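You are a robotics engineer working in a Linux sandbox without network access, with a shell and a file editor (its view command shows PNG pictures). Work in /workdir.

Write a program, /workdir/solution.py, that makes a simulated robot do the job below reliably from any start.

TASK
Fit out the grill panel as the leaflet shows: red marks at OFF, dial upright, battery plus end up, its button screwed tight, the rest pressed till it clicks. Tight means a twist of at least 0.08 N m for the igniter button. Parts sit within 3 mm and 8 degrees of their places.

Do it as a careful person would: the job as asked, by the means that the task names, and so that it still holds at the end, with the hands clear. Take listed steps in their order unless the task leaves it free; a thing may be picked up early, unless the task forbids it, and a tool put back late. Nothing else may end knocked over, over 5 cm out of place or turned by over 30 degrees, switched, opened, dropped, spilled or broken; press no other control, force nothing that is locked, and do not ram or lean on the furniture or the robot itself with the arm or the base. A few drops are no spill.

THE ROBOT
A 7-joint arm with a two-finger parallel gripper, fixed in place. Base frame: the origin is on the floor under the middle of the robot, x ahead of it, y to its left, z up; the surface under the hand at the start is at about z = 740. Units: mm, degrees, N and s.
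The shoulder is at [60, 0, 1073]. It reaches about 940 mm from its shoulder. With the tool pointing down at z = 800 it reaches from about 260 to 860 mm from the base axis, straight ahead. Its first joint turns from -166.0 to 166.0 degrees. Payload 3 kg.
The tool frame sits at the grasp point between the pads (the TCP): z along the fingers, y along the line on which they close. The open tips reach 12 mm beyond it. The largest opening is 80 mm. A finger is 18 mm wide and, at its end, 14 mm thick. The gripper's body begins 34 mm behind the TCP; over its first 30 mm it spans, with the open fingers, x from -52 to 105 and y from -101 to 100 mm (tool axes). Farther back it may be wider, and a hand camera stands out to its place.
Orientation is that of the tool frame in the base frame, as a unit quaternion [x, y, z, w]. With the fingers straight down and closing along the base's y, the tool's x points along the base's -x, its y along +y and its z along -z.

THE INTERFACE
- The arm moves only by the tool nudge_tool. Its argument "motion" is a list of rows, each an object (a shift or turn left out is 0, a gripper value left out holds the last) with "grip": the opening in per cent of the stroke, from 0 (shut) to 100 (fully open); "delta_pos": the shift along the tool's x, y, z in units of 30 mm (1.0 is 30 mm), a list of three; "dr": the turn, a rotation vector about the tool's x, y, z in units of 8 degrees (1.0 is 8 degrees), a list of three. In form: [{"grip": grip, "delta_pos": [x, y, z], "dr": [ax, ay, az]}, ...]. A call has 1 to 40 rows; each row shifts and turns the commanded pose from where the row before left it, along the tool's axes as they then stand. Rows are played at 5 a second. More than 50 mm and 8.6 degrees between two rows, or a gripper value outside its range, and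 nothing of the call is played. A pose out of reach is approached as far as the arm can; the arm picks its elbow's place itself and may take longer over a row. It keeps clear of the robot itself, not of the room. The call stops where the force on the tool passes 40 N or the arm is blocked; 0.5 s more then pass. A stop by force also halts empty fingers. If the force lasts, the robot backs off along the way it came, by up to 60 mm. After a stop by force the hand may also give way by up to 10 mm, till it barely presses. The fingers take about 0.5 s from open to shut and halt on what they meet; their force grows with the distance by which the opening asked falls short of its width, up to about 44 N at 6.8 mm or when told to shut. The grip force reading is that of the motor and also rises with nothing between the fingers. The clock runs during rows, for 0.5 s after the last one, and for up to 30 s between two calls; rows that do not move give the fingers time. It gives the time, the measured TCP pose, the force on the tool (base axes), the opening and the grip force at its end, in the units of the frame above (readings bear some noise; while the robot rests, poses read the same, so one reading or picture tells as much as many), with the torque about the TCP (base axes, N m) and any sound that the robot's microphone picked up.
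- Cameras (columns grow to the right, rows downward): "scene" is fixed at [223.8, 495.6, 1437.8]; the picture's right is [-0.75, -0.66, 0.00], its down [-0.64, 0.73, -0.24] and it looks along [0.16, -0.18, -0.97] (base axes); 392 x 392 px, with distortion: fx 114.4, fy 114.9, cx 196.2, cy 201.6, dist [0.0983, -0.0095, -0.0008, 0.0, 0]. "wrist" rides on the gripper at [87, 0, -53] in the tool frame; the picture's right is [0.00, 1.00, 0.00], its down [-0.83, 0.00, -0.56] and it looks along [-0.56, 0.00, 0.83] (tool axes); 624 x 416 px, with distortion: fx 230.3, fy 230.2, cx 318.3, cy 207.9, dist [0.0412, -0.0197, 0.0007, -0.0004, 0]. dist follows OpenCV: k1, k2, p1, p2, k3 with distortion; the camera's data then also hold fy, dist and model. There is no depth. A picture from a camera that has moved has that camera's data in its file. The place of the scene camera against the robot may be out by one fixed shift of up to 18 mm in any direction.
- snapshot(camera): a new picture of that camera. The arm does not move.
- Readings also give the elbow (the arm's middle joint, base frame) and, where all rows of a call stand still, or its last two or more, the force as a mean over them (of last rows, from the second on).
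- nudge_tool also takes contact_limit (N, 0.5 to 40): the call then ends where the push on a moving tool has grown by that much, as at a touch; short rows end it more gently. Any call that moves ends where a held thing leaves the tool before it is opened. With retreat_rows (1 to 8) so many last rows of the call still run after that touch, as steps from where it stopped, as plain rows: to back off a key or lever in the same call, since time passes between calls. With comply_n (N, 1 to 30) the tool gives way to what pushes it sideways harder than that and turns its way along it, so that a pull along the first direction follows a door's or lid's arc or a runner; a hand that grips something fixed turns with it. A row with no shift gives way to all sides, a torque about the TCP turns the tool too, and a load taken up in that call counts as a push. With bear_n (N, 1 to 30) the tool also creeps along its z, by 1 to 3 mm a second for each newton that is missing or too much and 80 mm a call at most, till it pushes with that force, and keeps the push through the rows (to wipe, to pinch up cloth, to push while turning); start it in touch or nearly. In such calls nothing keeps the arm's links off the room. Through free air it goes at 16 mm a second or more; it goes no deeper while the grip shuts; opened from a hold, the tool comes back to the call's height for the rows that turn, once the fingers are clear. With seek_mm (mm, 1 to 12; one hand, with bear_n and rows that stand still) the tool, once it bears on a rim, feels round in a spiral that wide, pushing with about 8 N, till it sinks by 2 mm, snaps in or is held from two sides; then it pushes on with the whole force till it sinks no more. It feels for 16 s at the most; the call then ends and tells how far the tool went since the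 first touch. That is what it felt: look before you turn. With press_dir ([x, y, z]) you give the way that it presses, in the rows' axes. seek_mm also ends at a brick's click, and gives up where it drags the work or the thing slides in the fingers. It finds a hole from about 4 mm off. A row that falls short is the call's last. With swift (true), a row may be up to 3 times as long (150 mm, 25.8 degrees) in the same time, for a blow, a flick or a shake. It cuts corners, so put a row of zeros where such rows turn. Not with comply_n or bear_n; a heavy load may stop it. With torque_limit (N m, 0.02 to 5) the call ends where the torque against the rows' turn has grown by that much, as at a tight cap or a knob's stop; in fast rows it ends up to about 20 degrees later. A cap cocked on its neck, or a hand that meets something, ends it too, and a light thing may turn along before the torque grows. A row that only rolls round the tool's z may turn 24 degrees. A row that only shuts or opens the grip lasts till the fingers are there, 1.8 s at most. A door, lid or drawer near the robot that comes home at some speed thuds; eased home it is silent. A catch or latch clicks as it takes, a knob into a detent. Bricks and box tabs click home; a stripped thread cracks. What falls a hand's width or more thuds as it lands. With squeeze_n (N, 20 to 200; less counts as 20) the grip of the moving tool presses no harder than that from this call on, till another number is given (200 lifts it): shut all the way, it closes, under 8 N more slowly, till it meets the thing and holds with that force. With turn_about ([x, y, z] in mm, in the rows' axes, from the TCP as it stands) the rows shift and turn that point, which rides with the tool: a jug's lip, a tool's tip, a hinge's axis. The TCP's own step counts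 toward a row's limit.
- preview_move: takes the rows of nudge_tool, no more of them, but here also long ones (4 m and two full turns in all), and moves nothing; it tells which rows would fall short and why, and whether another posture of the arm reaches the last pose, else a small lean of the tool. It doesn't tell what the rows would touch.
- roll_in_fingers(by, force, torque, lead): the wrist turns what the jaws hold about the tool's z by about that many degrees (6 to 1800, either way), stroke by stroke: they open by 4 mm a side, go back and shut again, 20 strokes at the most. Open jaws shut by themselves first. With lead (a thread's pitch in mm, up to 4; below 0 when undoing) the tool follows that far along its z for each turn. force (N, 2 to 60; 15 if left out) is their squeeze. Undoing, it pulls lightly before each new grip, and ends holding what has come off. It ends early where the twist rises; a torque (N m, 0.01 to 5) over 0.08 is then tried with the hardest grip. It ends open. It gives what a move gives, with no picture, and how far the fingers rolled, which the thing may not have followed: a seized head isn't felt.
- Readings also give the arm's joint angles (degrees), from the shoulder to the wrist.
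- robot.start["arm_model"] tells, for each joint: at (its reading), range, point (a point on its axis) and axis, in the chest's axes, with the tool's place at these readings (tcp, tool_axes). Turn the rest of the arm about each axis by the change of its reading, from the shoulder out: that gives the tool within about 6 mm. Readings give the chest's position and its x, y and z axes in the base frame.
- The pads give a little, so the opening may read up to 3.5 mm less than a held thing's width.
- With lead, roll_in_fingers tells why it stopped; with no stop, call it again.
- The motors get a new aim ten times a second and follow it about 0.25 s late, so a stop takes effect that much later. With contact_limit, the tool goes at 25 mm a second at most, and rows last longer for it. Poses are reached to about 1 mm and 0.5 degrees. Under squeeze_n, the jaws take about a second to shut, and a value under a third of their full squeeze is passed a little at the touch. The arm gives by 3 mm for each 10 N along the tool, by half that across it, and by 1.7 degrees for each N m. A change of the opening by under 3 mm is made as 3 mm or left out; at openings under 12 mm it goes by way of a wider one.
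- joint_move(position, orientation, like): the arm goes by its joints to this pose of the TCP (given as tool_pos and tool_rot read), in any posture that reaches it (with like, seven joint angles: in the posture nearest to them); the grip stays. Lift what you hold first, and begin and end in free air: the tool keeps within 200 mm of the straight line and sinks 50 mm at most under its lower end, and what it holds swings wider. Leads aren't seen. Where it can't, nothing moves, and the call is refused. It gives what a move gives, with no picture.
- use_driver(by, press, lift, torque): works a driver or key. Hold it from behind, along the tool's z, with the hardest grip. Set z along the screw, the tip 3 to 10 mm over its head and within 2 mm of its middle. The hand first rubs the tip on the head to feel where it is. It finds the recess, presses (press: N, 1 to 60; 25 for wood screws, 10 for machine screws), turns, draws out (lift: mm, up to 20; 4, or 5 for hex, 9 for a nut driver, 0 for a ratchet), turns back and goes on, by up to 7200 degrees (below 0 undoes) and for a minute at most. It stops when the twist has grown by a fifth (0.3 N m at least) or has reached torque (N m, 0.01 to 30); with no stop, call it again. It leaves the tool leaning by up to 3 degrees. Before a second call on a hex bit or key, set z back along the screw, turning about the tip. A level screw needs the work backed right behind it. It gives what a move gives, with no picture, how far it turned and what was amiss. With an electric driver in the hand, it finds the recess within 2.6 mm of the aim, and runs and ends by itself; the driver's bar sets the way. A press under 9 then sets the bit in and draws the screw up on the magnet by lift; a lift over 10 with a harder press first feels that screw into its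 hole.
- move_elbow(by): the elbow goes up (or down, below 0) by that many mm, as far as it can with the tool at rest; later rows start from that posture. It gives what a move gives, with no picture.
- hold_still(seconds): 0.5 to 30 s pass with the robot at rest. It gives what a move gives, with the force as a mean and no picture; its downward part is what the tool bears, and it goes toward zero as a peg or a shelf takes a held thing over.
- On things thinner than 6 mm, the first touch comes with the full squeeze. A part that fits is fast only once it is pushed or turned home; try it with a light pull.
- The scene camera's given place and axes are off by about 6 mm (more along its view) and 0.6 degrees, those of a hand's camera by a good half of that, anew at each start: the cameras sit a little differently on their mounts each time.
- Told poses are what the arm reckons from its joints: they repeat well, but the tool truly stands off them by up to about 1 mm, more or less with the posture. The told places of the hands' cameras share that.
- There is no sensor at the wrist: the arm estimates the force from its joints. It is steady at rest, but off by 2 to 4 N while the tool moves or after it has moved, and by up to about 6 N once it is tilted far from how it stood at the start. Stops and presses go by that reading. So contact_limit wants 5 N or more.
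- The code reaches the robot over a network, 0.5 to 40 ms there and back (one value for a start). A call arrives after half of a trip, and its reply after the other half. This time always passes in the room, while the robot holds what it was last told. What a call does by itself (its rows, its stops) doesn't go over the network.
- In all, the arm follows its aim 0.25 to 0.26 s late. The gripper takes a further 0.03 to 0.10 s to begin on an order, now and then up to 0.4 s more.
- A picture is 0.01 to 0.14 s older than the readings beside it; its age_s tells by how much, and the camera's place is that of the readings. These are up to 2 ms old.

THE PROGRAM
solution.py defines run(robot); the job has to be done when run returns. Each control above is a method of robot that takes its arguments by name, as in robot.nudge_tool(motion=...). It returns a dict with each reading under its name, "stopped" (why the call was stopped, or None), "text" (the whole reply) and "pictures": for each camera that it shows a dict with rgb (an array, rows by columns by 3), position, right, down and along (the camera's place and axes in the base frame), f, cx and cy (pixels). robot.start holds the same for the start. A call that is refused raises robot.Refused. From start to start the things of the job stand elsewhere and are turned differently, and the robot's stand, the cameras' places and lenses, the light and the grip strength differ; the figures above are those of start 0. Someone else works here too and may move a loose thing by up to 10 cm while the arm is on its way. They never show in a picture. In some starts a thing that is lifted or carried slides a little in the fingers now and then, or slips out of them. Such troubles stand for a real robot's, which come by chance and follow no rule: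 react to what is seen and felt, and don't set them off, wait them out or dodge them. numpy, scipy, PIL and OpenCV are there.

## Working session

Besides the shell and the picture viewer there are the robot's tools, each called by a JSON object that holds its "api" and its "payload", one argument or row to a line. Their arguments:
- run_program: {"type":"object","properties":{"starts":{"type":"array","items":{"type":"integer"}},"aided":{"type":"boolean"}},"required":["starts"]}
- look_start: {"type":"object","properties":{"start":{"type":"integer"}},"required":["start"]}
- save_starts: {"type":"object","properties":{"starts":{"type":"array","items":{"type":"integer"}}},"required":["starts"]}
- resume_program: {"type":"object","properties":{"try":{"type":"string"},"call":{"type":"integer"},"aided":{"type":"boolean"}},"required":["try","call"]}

Start 0 reads:
time: 0.0
tool_pos: [460.9, 101.9, 1017.7]
tool_rot: [0.0, 1.0, 0.0, 0.001]
force: [0.0, 0.0, 0.0]
ft_torque: [0.0, 0.0, 0.0]
grip_width: 80.0
grip_force: 0.1
joint angles: [13.1, -19.4, 1.2, 147.8, 0.4, 51.5, 13.9]
elbow: [33.2, -4.8, 1398.0]
chest position: [-0.0, 0.0, 1073.1]
chest axes: [[1.0, 0.0, 0.0], [0.0, 1.0, 0.0], [0.0, 0.0, 1.0]]
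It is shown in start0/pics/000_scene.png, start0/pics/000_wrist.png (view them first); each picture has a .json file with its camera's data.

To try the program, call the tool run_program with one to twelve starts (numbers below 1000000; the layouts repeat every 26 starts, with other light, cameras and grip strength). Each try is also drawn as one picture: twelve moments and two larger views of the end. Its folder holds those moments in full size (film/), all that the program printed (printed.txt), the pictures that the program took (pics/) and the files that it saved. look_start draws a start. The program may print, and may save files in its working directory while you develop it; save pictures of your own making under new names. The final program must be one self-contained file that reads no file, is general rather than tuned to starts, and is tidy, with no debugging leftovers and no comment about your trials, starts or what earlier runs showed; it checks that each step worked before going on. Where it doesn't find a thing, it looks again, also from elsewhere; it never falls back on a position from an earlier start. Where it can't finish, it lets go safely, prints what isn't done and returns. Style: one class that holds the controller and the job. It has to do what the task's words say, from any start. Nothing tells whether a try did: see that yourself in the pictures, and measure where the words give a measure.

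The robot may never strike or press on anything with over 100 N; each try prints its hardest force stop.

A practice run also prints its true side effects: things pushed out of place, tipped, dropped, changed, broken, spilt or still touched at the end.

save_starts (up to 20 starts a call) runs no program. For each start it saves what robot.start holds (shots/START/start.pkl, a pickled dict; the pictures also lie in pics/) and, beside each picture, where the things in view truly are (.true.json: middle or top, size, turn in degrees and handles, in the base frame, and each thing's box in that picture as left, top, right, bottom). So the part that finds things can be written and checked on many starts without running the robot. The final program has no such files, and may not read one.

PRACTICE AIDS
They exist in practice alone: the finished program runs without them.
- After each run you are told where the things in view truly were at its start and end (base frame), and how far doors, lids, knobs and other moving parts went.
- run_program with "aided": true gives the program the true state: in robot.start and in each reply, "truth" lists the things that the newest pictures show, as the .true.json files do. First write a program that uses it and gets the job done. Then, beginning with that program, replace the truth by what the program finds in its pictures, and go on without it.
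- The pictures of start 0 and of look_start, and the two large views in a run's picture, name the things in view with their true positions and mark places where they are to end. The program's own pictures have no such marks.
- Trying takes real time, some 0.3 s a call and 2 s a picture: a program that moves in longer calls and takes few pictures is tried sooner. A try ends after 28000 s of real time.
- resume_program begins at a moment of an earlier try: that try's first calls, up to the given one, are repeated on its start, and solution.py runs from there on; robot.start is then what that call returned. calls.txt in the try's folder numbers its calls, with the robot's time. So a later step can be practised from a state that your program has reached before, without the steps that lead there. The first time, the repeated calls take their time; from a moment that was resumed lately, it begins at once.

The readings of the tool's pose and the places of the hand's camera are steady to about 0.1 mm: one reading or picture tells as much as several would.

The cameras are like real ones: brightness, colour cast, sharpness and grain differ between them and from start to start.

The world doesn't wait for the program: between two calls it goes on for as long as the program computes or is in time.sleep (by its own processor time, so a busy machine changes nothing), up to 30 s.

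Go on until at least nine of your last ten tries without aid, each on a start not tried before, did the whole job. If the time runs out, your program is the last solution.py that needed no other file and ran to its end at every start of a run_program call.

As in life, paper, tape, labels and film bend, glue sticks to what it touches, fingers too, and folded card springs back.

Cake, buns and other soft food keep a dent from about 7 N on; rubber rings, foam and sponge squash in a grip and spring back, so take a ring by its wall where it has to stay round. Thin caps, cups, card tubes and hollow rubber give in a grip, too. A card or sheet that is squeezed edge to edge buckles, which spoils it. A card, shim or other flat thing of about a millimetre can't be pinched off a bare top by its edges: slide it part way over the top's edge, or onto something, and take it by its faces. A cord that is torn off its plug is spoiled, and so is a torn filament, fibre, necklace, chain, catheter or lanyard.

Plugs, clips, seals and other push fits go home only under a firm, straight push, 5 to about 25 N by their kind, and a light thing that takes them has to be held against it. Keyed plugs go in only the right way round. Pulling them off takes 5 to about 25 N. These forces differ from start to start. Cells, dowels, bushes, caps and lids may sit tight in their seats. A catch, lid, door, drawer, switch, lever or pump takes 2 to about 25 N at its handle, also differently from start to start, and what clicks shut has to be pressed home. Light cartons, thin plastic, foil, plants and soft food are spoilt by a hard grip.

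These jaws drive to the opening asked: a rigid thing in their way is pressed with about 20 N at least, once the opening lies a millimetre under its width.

```bash
cd /workdir; ls -laR . | head -50; cat start0/pics/*.json
```

```text
.:
total 16
drwxr-xr-x  4 agent agent 4096 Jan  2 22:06 .
drwxr-xr-x 22 root  root  4096 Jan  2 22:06 ..
drwxr-xr-x  2 agent agent 4096 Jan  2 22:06 pics
drwxr-xr-x  3 agent agent 4096 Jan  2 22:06 start0

./pics:
total 8
drwxr-xr-x 2 agent agent 4096 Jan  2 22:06 .
drwxr-xr-x 4 agent agent 4096 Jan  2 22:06 ..

./start0:
total 12
drwxr-xr-x 3 agent agent 4096 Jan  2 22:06 .
drwxr-xr-x 4 agent agent 4096 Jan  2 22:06 ..
drwxr-xr-x 2 agent agent 4096 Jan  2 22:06 pics

./start0/pics:
total 564
drwxr-xr-x 2 agent agent   4096 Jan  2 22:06 .
drwxr-xr-x 3 agent agent   4096 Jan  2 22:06 ..
-rw-r--r-- 1 agent agent    273 Jan  1  1970 000_scene.json
-rw-r--r-- 1 agent agent 248250 Jan  1  1970 000_scene.png
-rw-r--r-- 1 agent agent    271 Jan  1  1970 000_wrist.json
-rw-r--r-- 1 agent agent 307958 Jan  1  1970 000_wrist.png
{"position": [223.8, 495.6, 1437.8], "right": [-0.7497, -0.6617, 0.0], "down": [-0.6417, 0.7271, -0.2442], "along": [0.1616, -0.1831, -0.9697], "f": 114.4, "cx": 196.2, "cy": 201.6, "fy": 114.9, "dist": [0.0983, -0.0095, -0.0008, 0.0, 0], "model": "radial", "age_s": 0.086}{"position": [372.7, 103.2, 1070.8], "right": [-0.0018, 1.0, -0.0007], "down": [0.826, 0.0019, 0.5637], "along": [0.5637, 0.0004, -0.826], "f": 230.3, "cx": 318.3, "cy": 207.9, "fy": 230.2, "dist": [0.0412, -0.0197, 0.0007, -0.0004, 0], "model": "radial", "age_s": 0.027}
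```

View /workdir/start0/pics/000_scene.png

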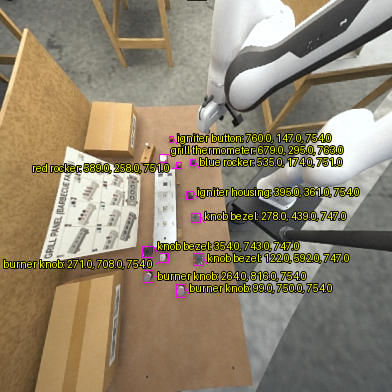

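View /workdir/start0/pics/000_wrist.png

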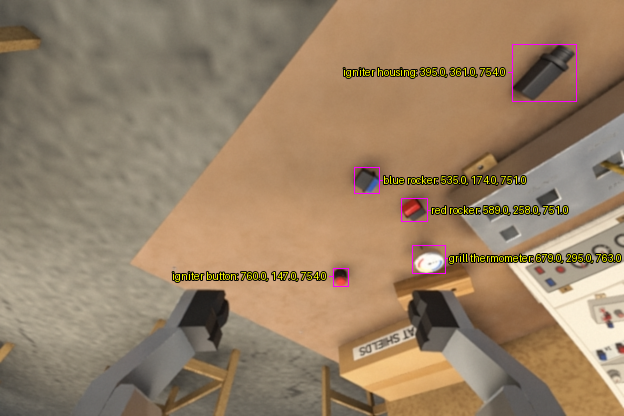

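{"api": "save_starts", "payload": {
  "starts": [0,1,2,3,4,5,6,7,8,9,10,11,12]
}}

```text
shots/0: start.pkl, pics/000_scene.true.json, pics/000_wrist.true.json
shots/1: start.pkl, pics/000_scene.true.json, pics/000_wrist.true.json
shots/2: start.pkl, pics/000_scene.true.json, pics/000_wrist.true.json
shots/3: start.pkl, pics/000_scene.true.json, pics/000_wrist.true.json
shots/4: start.pkl, pics/000_scene.true.json, pics/000_wrist.true.json
shots/5: start.pkl, pics/000_scene.true.json, pics/000_wrist.true.json
shots/6: start.pkl, pics/000_scene.true.json, pics/000_wrist.true.json
shots/7: start.pkl, pics/000_scene.true.json, pics/000_wrist.true.json
shots/8: start.pkl, pics/000_scene.true.json, pics/000_wrist.true.json
shots/9: start.pkl, pics/000_scene.true.json, pics/000_wrist.true.json
shots/10: start.pkl, pics/000_scene.true.json, pics/000_wrist.true.json
shots/11: start.pkl, pics/000_scene.true.json, pics/000_wrist.true.json
shots/12: start.pkl, pics/000_scene.true.json, pics/000_wrist.true.json
```

```bash
cd /workdir; ls -R shots | head -40; cat shots/0/pics/*.true.json; nproc; free -g; python3 -c "import cv2, scipy, numpy; print(cv2.__version__, scipy.__version__, numpy.__version__)"; pip list 2>/dev/null
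```

```text
shots:
0
1
10
11
12
2
3
4
5
6
7
8
9

shots/0:
pics
start.pkl

shots/0/pics:
000_scene.json
000_scene.png
000_scene.true.json
000_wrist.json
000_wrist.png
000_wrist.true.json

shots/1:
pics
start.pkl

shots/1/pics:
000_scene.json
000_scene.png
000_scene.true.json
000_wrist.json
000_wrist.png
000_wrist.true.json

shots/10:
{"time_s": 0.0, "things": [{"name": "knob bezel", "centre": [278.0, 439.0, 747.0], "size": [55.0, 55.0, 15.0], "yaw": 169.0, "tilt": 0, "foot_top_z": [740.0, 755.0], "box": [191, 213, 200, 222]}, {"name": "knob bezel", "centre": [122.0, 592.0, 747.0], "size": [55.0, 55.0, 15.0], "yaw": -31.0, "tilt": 0, "foot_top_z": [740.0, 755.0], "box": [193, 253, 203, 265]}, {"name": "knob bezel", "centre": [354.0, 743.0, 747.0], "size": [55.0, 55.0, 15.0], "yaw": -119.0, "tilt": 0, "foot_top_z": [740.0, 755.0], "box": [142, 246, 153, 257]}, {"name": "burner knob", "centre": [271.0, 708.0, 754.0], "size": [38.0, 38.0, 28.0], "yaw": 23.0, "tilt": 0, "foot_top_z": [740.0, 768.0], "box": [159, 253, 168, 262]}, {"name": "burner knob", "centre": [264.0, 816.0, 754.0], "size": [38.0, 38.0, 28.0], "yaw": -124.0, "tilt": 0, "foot_top_z": [740.0, 768.0], "box": [143, 270, 153, 282]}, {"name": "burner knob", "centre": [99.0, 750.0, 754.0], "size": [38.0, 38.0, 28.0], "yaw": -159.0, "tilt": 0, "foot_top_z": [740.0, 768.0], "box": [176, 284, 185, 297]}, {"name": "grill thermometer", "centre": [679.0, 295.0, 763.0], "size": [50.0, 50.0, 46.0], "yaw": -96.0, "tilt": 0, "foot_top_z": [740.0, 786.0], "box": [159, 154, 167, 162]}, {"name": "igniter housing", "centre": [395.0, 361.0, 754.0], "size": [31.0, 31.0, 52.0], "yaw": -26.0, "tilt": 83, "foot_top_z": [736.0, 773.0], "box": [186, 191, 193, 199]}, {"name": "igniter button", "centre": [760.0, 147.0, 754.0], "size": [28.0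, 28.0, 27.0], "yaw": -99.0, "tilt": 0, "foot_top_z": [740.0, 767.0], "box": [169, 136, 173, 142]}, {"name": "blue rocker", "centre": [535.0, 174.0, 751.0], "size": [24.0, 31.0, 30.0], "yaw": -117.0, "tilt": 81, "foot_top_z": [737.0, 766.0], "box": [190, 159, 195, 165]}, {"name": "red rocker", "centre": [589.0, 258.0, 751.0], "size": [24.0, 31.0, 30.0], "yaw": 47.0, "tilt": 81, "foot_top_z": [737.0, 766.0], "box": [176, 162, 181, 168]}]}{"time_s": 0.0, "things": [{"name": "knob bezel", "centre": [278.0, 439.0, 747.0], "size": [55.0, 55.0, 15.0], "yaw": 169.0, "tilt": 0, "foot_top_z": [740.0, 755.0]}, {"name": "knob bezel", "centre": [122.0, 592.0, 747.0], "size": [55.0, 55.0, 15.0], "yaw": -31.0, "tilt": 0, "foot_top_z": [740.0, 755.0]}, {"name": "knob bezel", "centre": [354.0, 743.0, 747.0], "size": [55.0, 55.0, 15.0], "yaw": -119.0, "tilt": 0, "foot_top_z": [740.0, 755.0]}, {"name": "burner knob", "centre": [271.0, 708.0, 754.0], "size": [38.0, 38.0, 28.0], "yaw": 23.0, "tilt": 0, "foot_top_z": [740.0, 768.0]}, {"name": "burner knob", "centre": [264.0, 816.0, 754.0], "size": [38.0, 38.0, 28.0], "yaw": -124.0, "tilt": 0, "foot_top_z": [740.0, 768.0]}, {"name": "burner knob", "centre": [99.0, 750.0, 754.0], "size": [38.0, 38.0, 28.0], "yaw": -159.0, "tilt": 0, "foot_top_z": [740.0, 768.0]}, {"name": "grill thermometer", "centre": [679.0, 295.0, 763.0], "size": [50.0, 50.0, 46.0], "yaw": -96.0, "tilt": 0, "foot_top_z": [740.0, 786.0], "box": [412, 245, 445, 273]}, {"name": "igniter housing", "centre": [395.0, 361.0, 754.0], "size": [31.0, 31.0, 52.0], "yaw": -26.0, "tilt": 83, "foot_top_z": [736.0, 773.0], "box": [512, 44, 576, 101]}, {"name": "igniter button", "centre": [760.0, 147.0, 754.0], "size": [28.0, 28.0, 27.0], "yaw": -99.0, "tilt": 0, "foot_top_z": [740.0, 767.0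], "box": [333, 268, 348, 286]}, {"name": "blue rocker", "centre": [535.0, 174.0, 751.0], "size": [24.0, 31.0, 30.0], "yaw": -117.0, "tilt": 81, "foot_top_z": [737.0, 766.0], "box": [354, 167, 379, 193]}, {"name": "red rocker", "centre": [589.0, 258.0, 751.0], "size": [24.0, 31.0, 30.0], "yaw": 47.0, "tilt": 81, "foot_top_z": [737.0, 766.0], "box": [401, 198, 427, 221]}]}2
               total        used        free      shared  buff/cache   available
Mem:               3           0           3           0           0           3
Swap:              0           0           0
4.12.0 1.16.1 2.3.5
```

```bash
cd /workdir; python3 -c "
import pickle
s=pickle.load(open('shots/0/start.pkl','rb'))
for k,v in s.items():
    if k=='pictures':
        for c,p in v.items(): print(c,{a:(b if a!='rgb' else b.shape) for a,b in p.items()})
    else: print(k,v)
"
python3 -c "
from PIL import Image
im=Image.open('shots/0/pics/000_scene.png').crop((40,80,280,392)).resize((960,1248),Image.LANCZOS);im.save('/tmp/a.png')
W=Image.new('RGB',(392*4,392*3))
for i in range(12):
    W.paste(Image.open(f'shots/{i+1}/pics/000_scene.png').resize((392,392)),((i%4)*392,(i//4)*392))
W.save('/tmp/b.png')
"; cat shots/*/pics/000_scene.json
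```

```text
stopped None
text time: 0.0
tool_pos: [460.9, 101.9, 1017.7]
tool_rot: [0.0, 1.0, 0.0, 0.001]
force: [0.0, 0.0, 0.0]
ft_torque: [0.0, 0.0, 0.0]
grip_width: 80.0
grip_force: 0.1
joint angles: [13.1, -19.4, 1.2, 147.8, 0.4, 51.5, 13.9]
elbow: [33.2, -4.8, 1398.0]
chest position: [-0.0, 0.0, 1073.1]
chest axes: [[1.0, 0.0, 0.0], [0.0, 1.0, 0.0], [0.0, 0.0, 1.0]]
time 0.0
tool_pos [460.9, 101.9, 1017.7]
tool_rot [0.0, 1.0, 0.0, 0.001]
force [0.0, 0.0, 0.0]
ft_torque [0.0, 0.0, 0.0]
grip_width 80.0
grip_force 0.1
joint angles [13.1, -19.4, 1.2, 147.8, 0.4, 51.5, 13.9]
elbow [33.2, -4.8, 1398.0]
chest position [-0.0, 0.0, 1073.1]
chest axes [[1.0, 0.0, 0.0], [0.0, 1.0, 0.0], [0.0, 0.0, 1.0]]
scene {'position': array([ 223.8,  495.6, 1437.8]), 'right': array([-0.7497, -0.6617,  0.    ]), 'down': array([-0.6417,  0.7271, -0.2442]), 'along': array([ 0.1616, -0.1831, -0.9697]), 'f': 114.4, 'cx': 196.2, 'cy': 201.6, 'fy': 114.9, 'dist': array([ 0.0983, -0.0095, -0.0008,  0.    ,  0.    ]), 'model': 'radial', 'age_s': 0.086, 'rgb': (392, 392, 3)}
wrist {'position': array([ 372.7,  103.2, 1070.8]), 'right': array([-1.8e-03,  1.0e+00, -7.0e-04]), 'down': array([0.826 , 0.0019, 0.5637]), 'along': array([ 5.637e-01,  4.000e-04, -8.260e-01]), 'f': 230.3, 'cx': 318.3, 'cy': 207.9, 'fy': 230.2, 'dist': array([ 0.0412, -0.0197,  0.0007, -0.0004,  0.    ]), 'model': 'radial', 'age_s': 0.027, 'rgb': (416, 624, 3)}
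arm_model {'at': [13.11, -19.39, 1.16, 147.8, 0.45, 51.48, 13.89], 'range': [[-164.0, 164.0], [-99.0, 99.0], [-164.0, 164.0], [6.0, 174.0], [-164.0, 164.0], [-33.0, 179.0], [-209.0, 119.0]], 'point': [[60.0, 0.0, 0.0], [60.0, 0.0, 0.0], [-42.2, -23.8, 298.1], [33.2, -4.5, 325.5], [374.9, 80.8, 151.5], [374.9, 80.8, 151.5], [460.5, 101.9, 44.7]], 'axis': [[0.0, 0.0, 1.0], [-0.2268, 0.9739, 0.0], [-0.3233, -0.0753, 0.9433], [-0.2454, 0.9694, -0.0067], [0.7606, 0.1882, -0.6213], [-0.2407, 0.9706, -0.0006], [0.002, -0.0001, -1.0]], 'slides': [False, False, False, False, False, False, False], 'tcp': [460.7, 101.9, -55.3], 'tool_axes': [[-1.0, -0.0006, -0.002], [-0.0006, 1.0, -0.0001], [0.002, -0.0001, -1.0]]}
{"position": [223.8, 495.6, 1437.8], "right": [-0.7497, -0.6617, 0.0], "down": [-0.6417, 0.7271, -0.2442], "along": [0.1616, -0.1831, -0.9697], "f": 114.4, "cx": 196.2, "cy": 201.6, "fy": 114.9, "dist": [0.0983, -0.0095, -0.0008, 0.0, 0], "model": "radial", "age_s": 0.086}{"position": [60.3, 485.8, 1284.8], "right": [-0.8088, -0.5881, 0.0], "down": [-0.3989, 0.5486, -0.7348], "along": [0.4322, -0.5943, -0.6783], "f": 141.7, "cx": 196.2, "cy": 201.6, "fy": 142.3, "dist": [0.0983, -0.0095, -0.0008, 0.0, 0], "model": "radial", "age_s": 0.056}{"position": [228.8, 646.7, 1439.1], "right": [-0.35, -0.9367, 0.0], "down": [-0.8607, 0.3216, -0.3947], "along": [0.3697, -0.1381, -0.9188], "f": 128.1, "cx": 196.2, "cy": 201.6, "fy": 128.6, "dist": [0.0983, -0.0095, -0.0008, 0.0, 0], "model": "radial", "age_s": 0.031}{"position": [233.6, -484.9, 1448.5], "right": [0.744, -0.6682, 0.0], "down": [-0.3509, -0.3908, -0.851], "along": [0.5686, 0.6331, -0.5252], "f": 134.2, "cx": 196.2, "cy": 201.6, "fy": 134.7, "dist": [0.0983, -0.0095, -0.0008, 0.0, 0], "model": "radial", "age_s": 0.081}{"position":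 [222.2, 494.9, 1437.8], "right": [-0.9168, -0.3993, 0.0], "down": [-0.3884, 0.8918, -0.2322], "along": [0.0927, -0.2129, -0.9727], "f": 114.4, "cx": 196.2, "cy": 201.6, "fy": 114.9, "dist": [0.0983, -0.0095, -0.0008, 0.0, 0], "model": "radial", "age_s": 0.052}{"position": [59.6, 639.7, 1441.8], "right": [-0.7313, -0.6821, 0.0], "down": [-0.5492, 0.5888, -0.593], "along": [0.4045, -0.4337, -0.8052], "f": 136.3, "cx": 196.2, "cy": 201.6, "fy": 136.8, "dist": [0.0983, -0.0095, -0.0008, 0.0, 0], "model": "radial", "age_s": 0.018}{"position": [224.2, 493.3, 1438.5], "right": [-0.8493, -0.5279, 0.0], "down": [-0.4982, 0.8015, -0.3307], "along": [0.1746, -0.2809, -0.9437], "f": 114.4, "cx": 196.2, "cy": 201.6, "fy": 114.9, "dist": [0.0983, -0.0095, -0.0008, 0.0, 0], "model": "radial", "age_s": 0.037}{"position": [397.6, 640.2, 1439.4], "right": [-0.9721, 0.2345, 0.0], "down": [0.2128, 0.8822, -0.4201], "along": [-0.0985, -0.4084, -0.9075], "f": 137.2, "cx": 196.2, "cy": 201.6, "fy": 137.7, "dist": [0.0983, -0.0095, -0.0008, 0.0, 0], "model": "radial", "age_s": 0.103}{"position": [222.8, 499.5, 1277.4], "right": [-0.1626, -0.9867, 0.0], "down": [-0.9795, 0.1615, -0.1202], "along": [0.1186, -0.0195, -0.9928], "f": 114.4, "cx": 196.2, "cy": 201.6, "fy": 114.9, "dist": [0.0983, -0.0095, -0.0008, 0.0, 0], "model": "radial", "age_s": 0.053}{"position": [393.4, 635.9, 1442.9], "right": [-0.9048, 0.4259, 0.0], "down": [0.3223, 0.6847, -0.6536], "along": [-0.2784, -0.5914, -0.7568], "f": 131.2, "cx": 196.2, "cy": 201.6, "fy": 131.8, "dist": [0.0983, -0.0095, -0.0008, 0.0, 0], "model": "radial", "age_s": 0.114}{"position": [230.2, -490.1, 1441.9], "right": [0.6982, -0.7159, 0.0], "down": [-0.5748, -0.5606, -0.5961], "along": [0.4267, 0.4162, -0.8029], "f": 134.9, "cx": 196.2, "cy": 201.6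, "fy": 135.4, "dist": [0.0983, -0.0095, -0.0008, 0.0, 0], "model": "radial", "age_s": 0.08}{"position": [401.1, 642.7, 1438.4], "right": [-0.9901, -0.1402, 0.0], "down": [-0.1333, 0.941, -0.3112], "along": [0.0436, -0.3081, -0.9504], "f": 140.3, "cx": 196.2, "cy": 201.6, "fy": 140.8, "dist": [0.0983, -0.0095, -0.0008, 0.0, 0], "model": "radial", "age_s": 0.104}{"position": [59.3, 644.6, 1439.7], "right": [-0.4963, -0.8682, 0.0], "down": [-0.7746, 0.4428, -0.4515], "along": [0.392, -0.2241, -0.8923], "f": 164.8, "cx": 196.2, "cy": 201.6, "fy": 165.4, "dist": [0.0983, -0.0095, -0.0008, 0.0, 0], "model": "radial", "age_s": 0.05}
```

View /tmp/a.png

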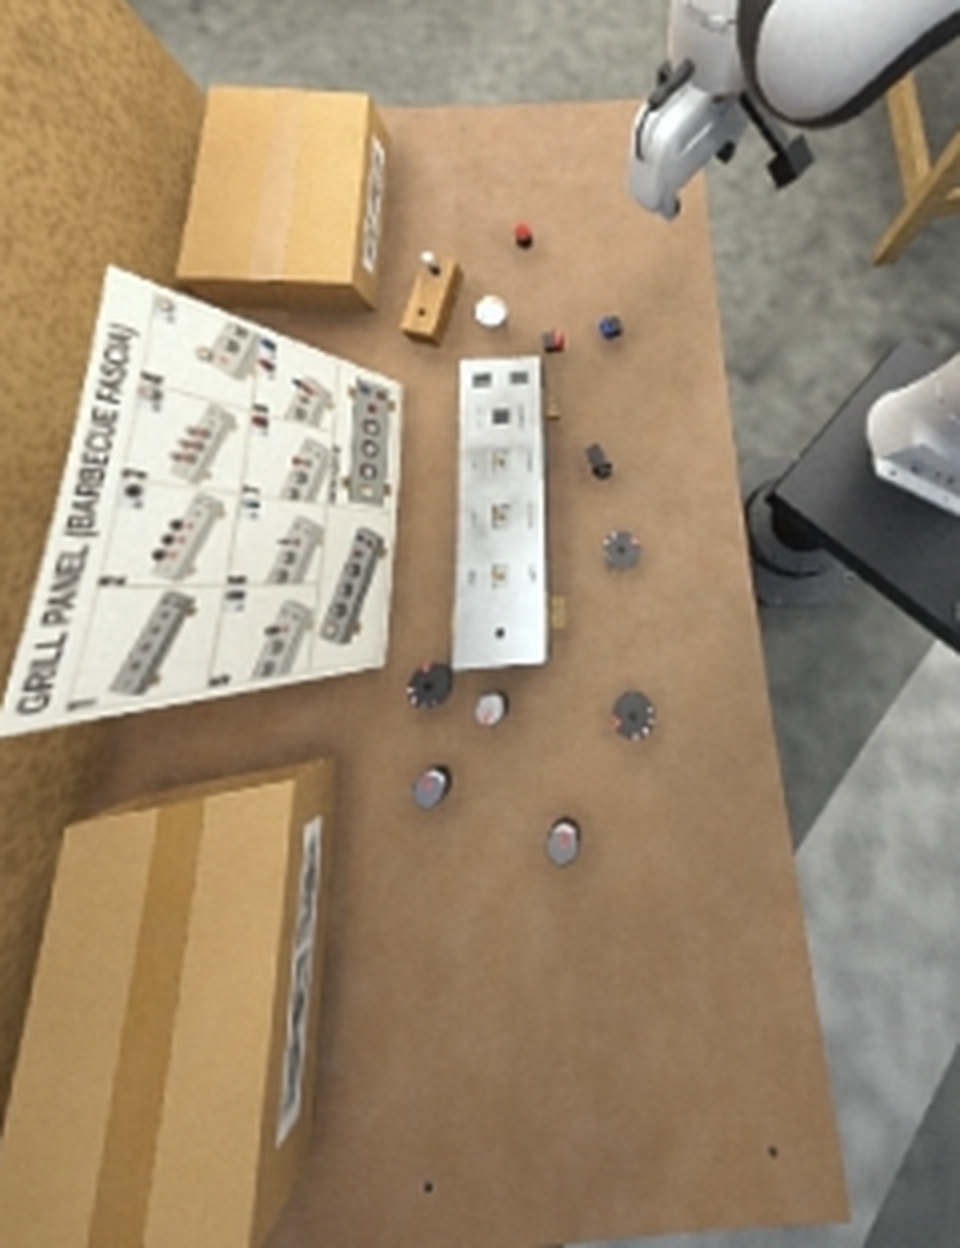

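View /tmp/b.png

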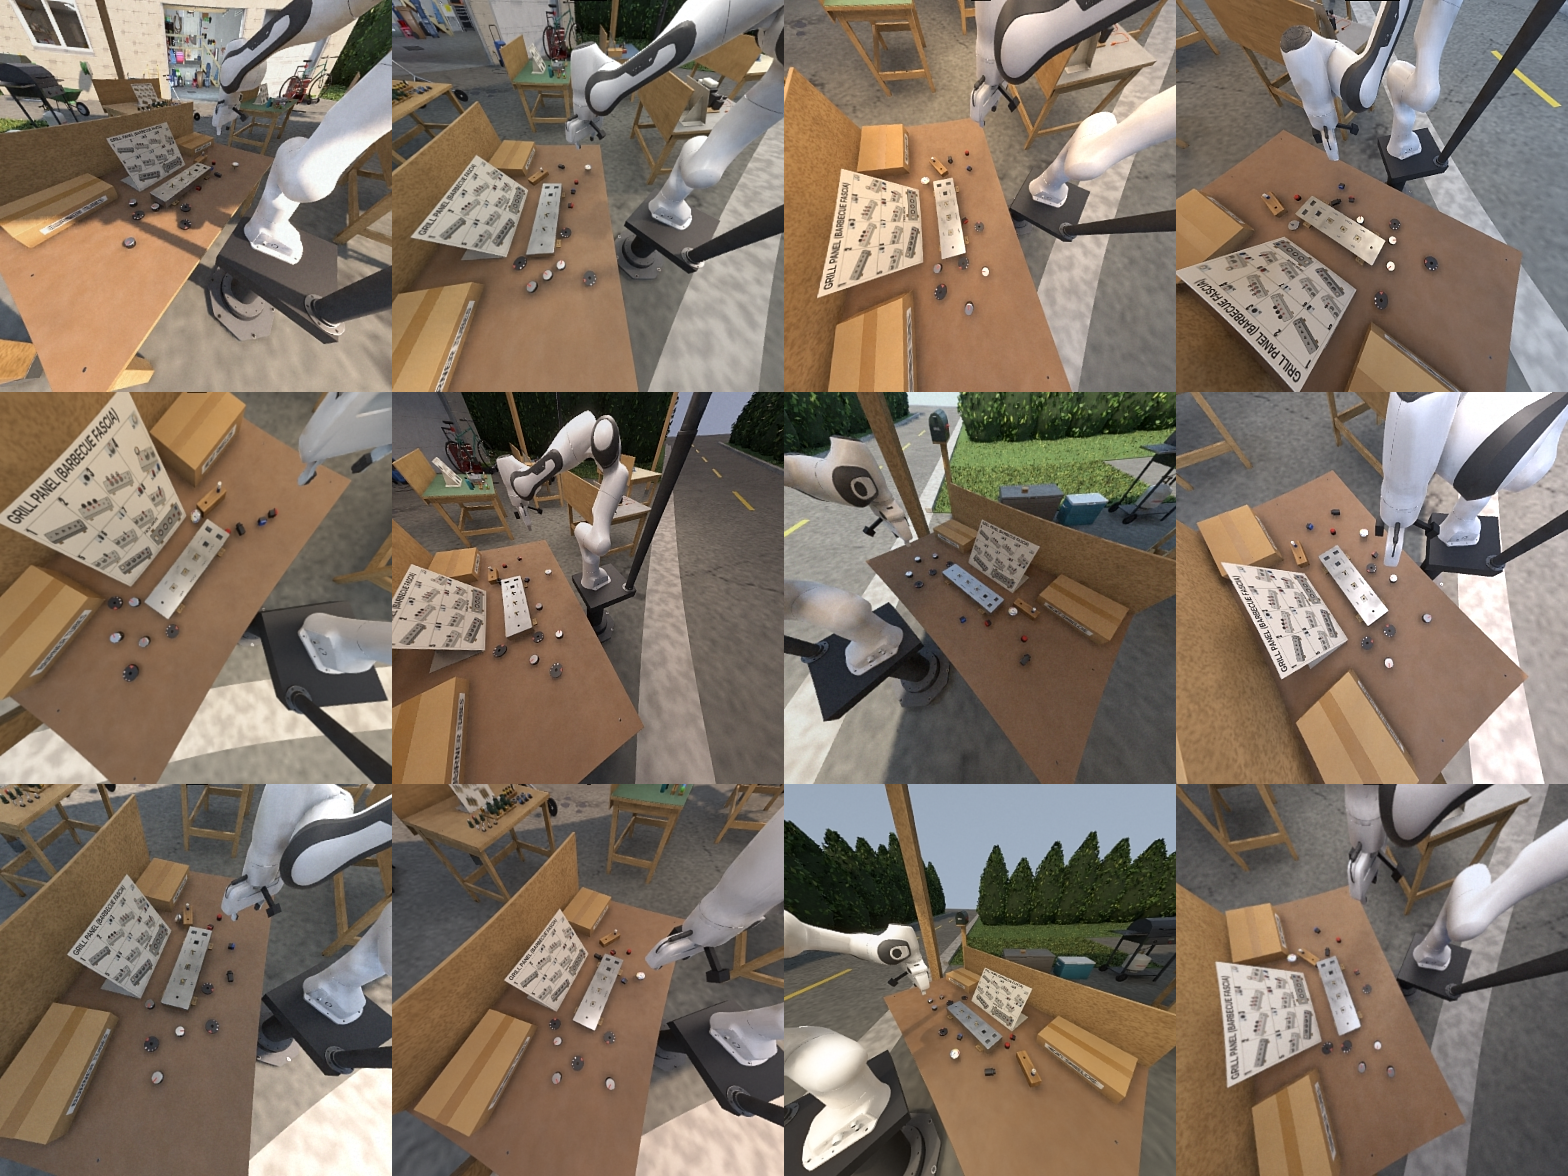

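{"api": "save_starts", "payload": {
  "starts": [13,14,15,16,17,18,19,20,21,22,23,24,25]
}}

```text
shots/13: start.pkl, pics/000_scene.true.json, pics/000_wrist.true.json
shots/14: start.pkl, pics/000_scene.true.json, pics/000_wrist.true.json
shots/15: start.pkl, pics/000_scene.true.json, pics/000_wrist.true.json
shots/16: start.pkl, pics/000_scene.true.json, pics/000_wrist.true.json
shots/17: start.pkl, pics/000_scene.true.json, pics/000_wrist.true.json
shots/18: start.pkl, pics/000_scene.true.json, pics/000_wrist.true.json
shots/19: start.pkl, pics/000_scene.true.json, pics/000_wrist.true.json
shots/20: start.pkl, pics/000_scene.true.json, pics/000_wrist.true.json
shots/21: start.pkl, pics/000_scene.true.json, pics/000_wrist.true.json
shots/22: start.pkl, pics/000_scene.true.json, pics/000_wrist.true.json
shots/23: start.pkl, pics/000_scene.true.json, pics/000_wrist.true.json
shots/24: start.pkl, pics/000_scene.true.json, pics/000_wrist.true.json
shots/25: start.pkl, pics/000_scene.true.json, pics/000_wrist.true.json
```

{"api": "look_start", "payload": {
  "start": 7
}}

```text
time: 0.0
tool_pos: [383.5, 169.2, 1074.7]
tool_rot: [0.0, 1.0, 0.0, 0.0]
force: [0.0, 0.0, 0.0]
ft_torque: [0.0, 0.0, 0.0]
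grip_width: 80.0
grip_force: 0.0
joint angles: [25.5, -32.9, 1.9, 149.9, 1.2, 62.9, 26.6]
elbow: [-34.0, -42.1, 1382.9]
chest position: [-0.0, -0.2, 1072.9]
chest axes: [[1.0, 0.0, 0.0], [0.0, 1.0, 0.0], [0.0, 0.0, 1.0]]
pictures: runs/003_start7/pics/000_scene.png, runs/003_start7/pics/000_wrist.png
```

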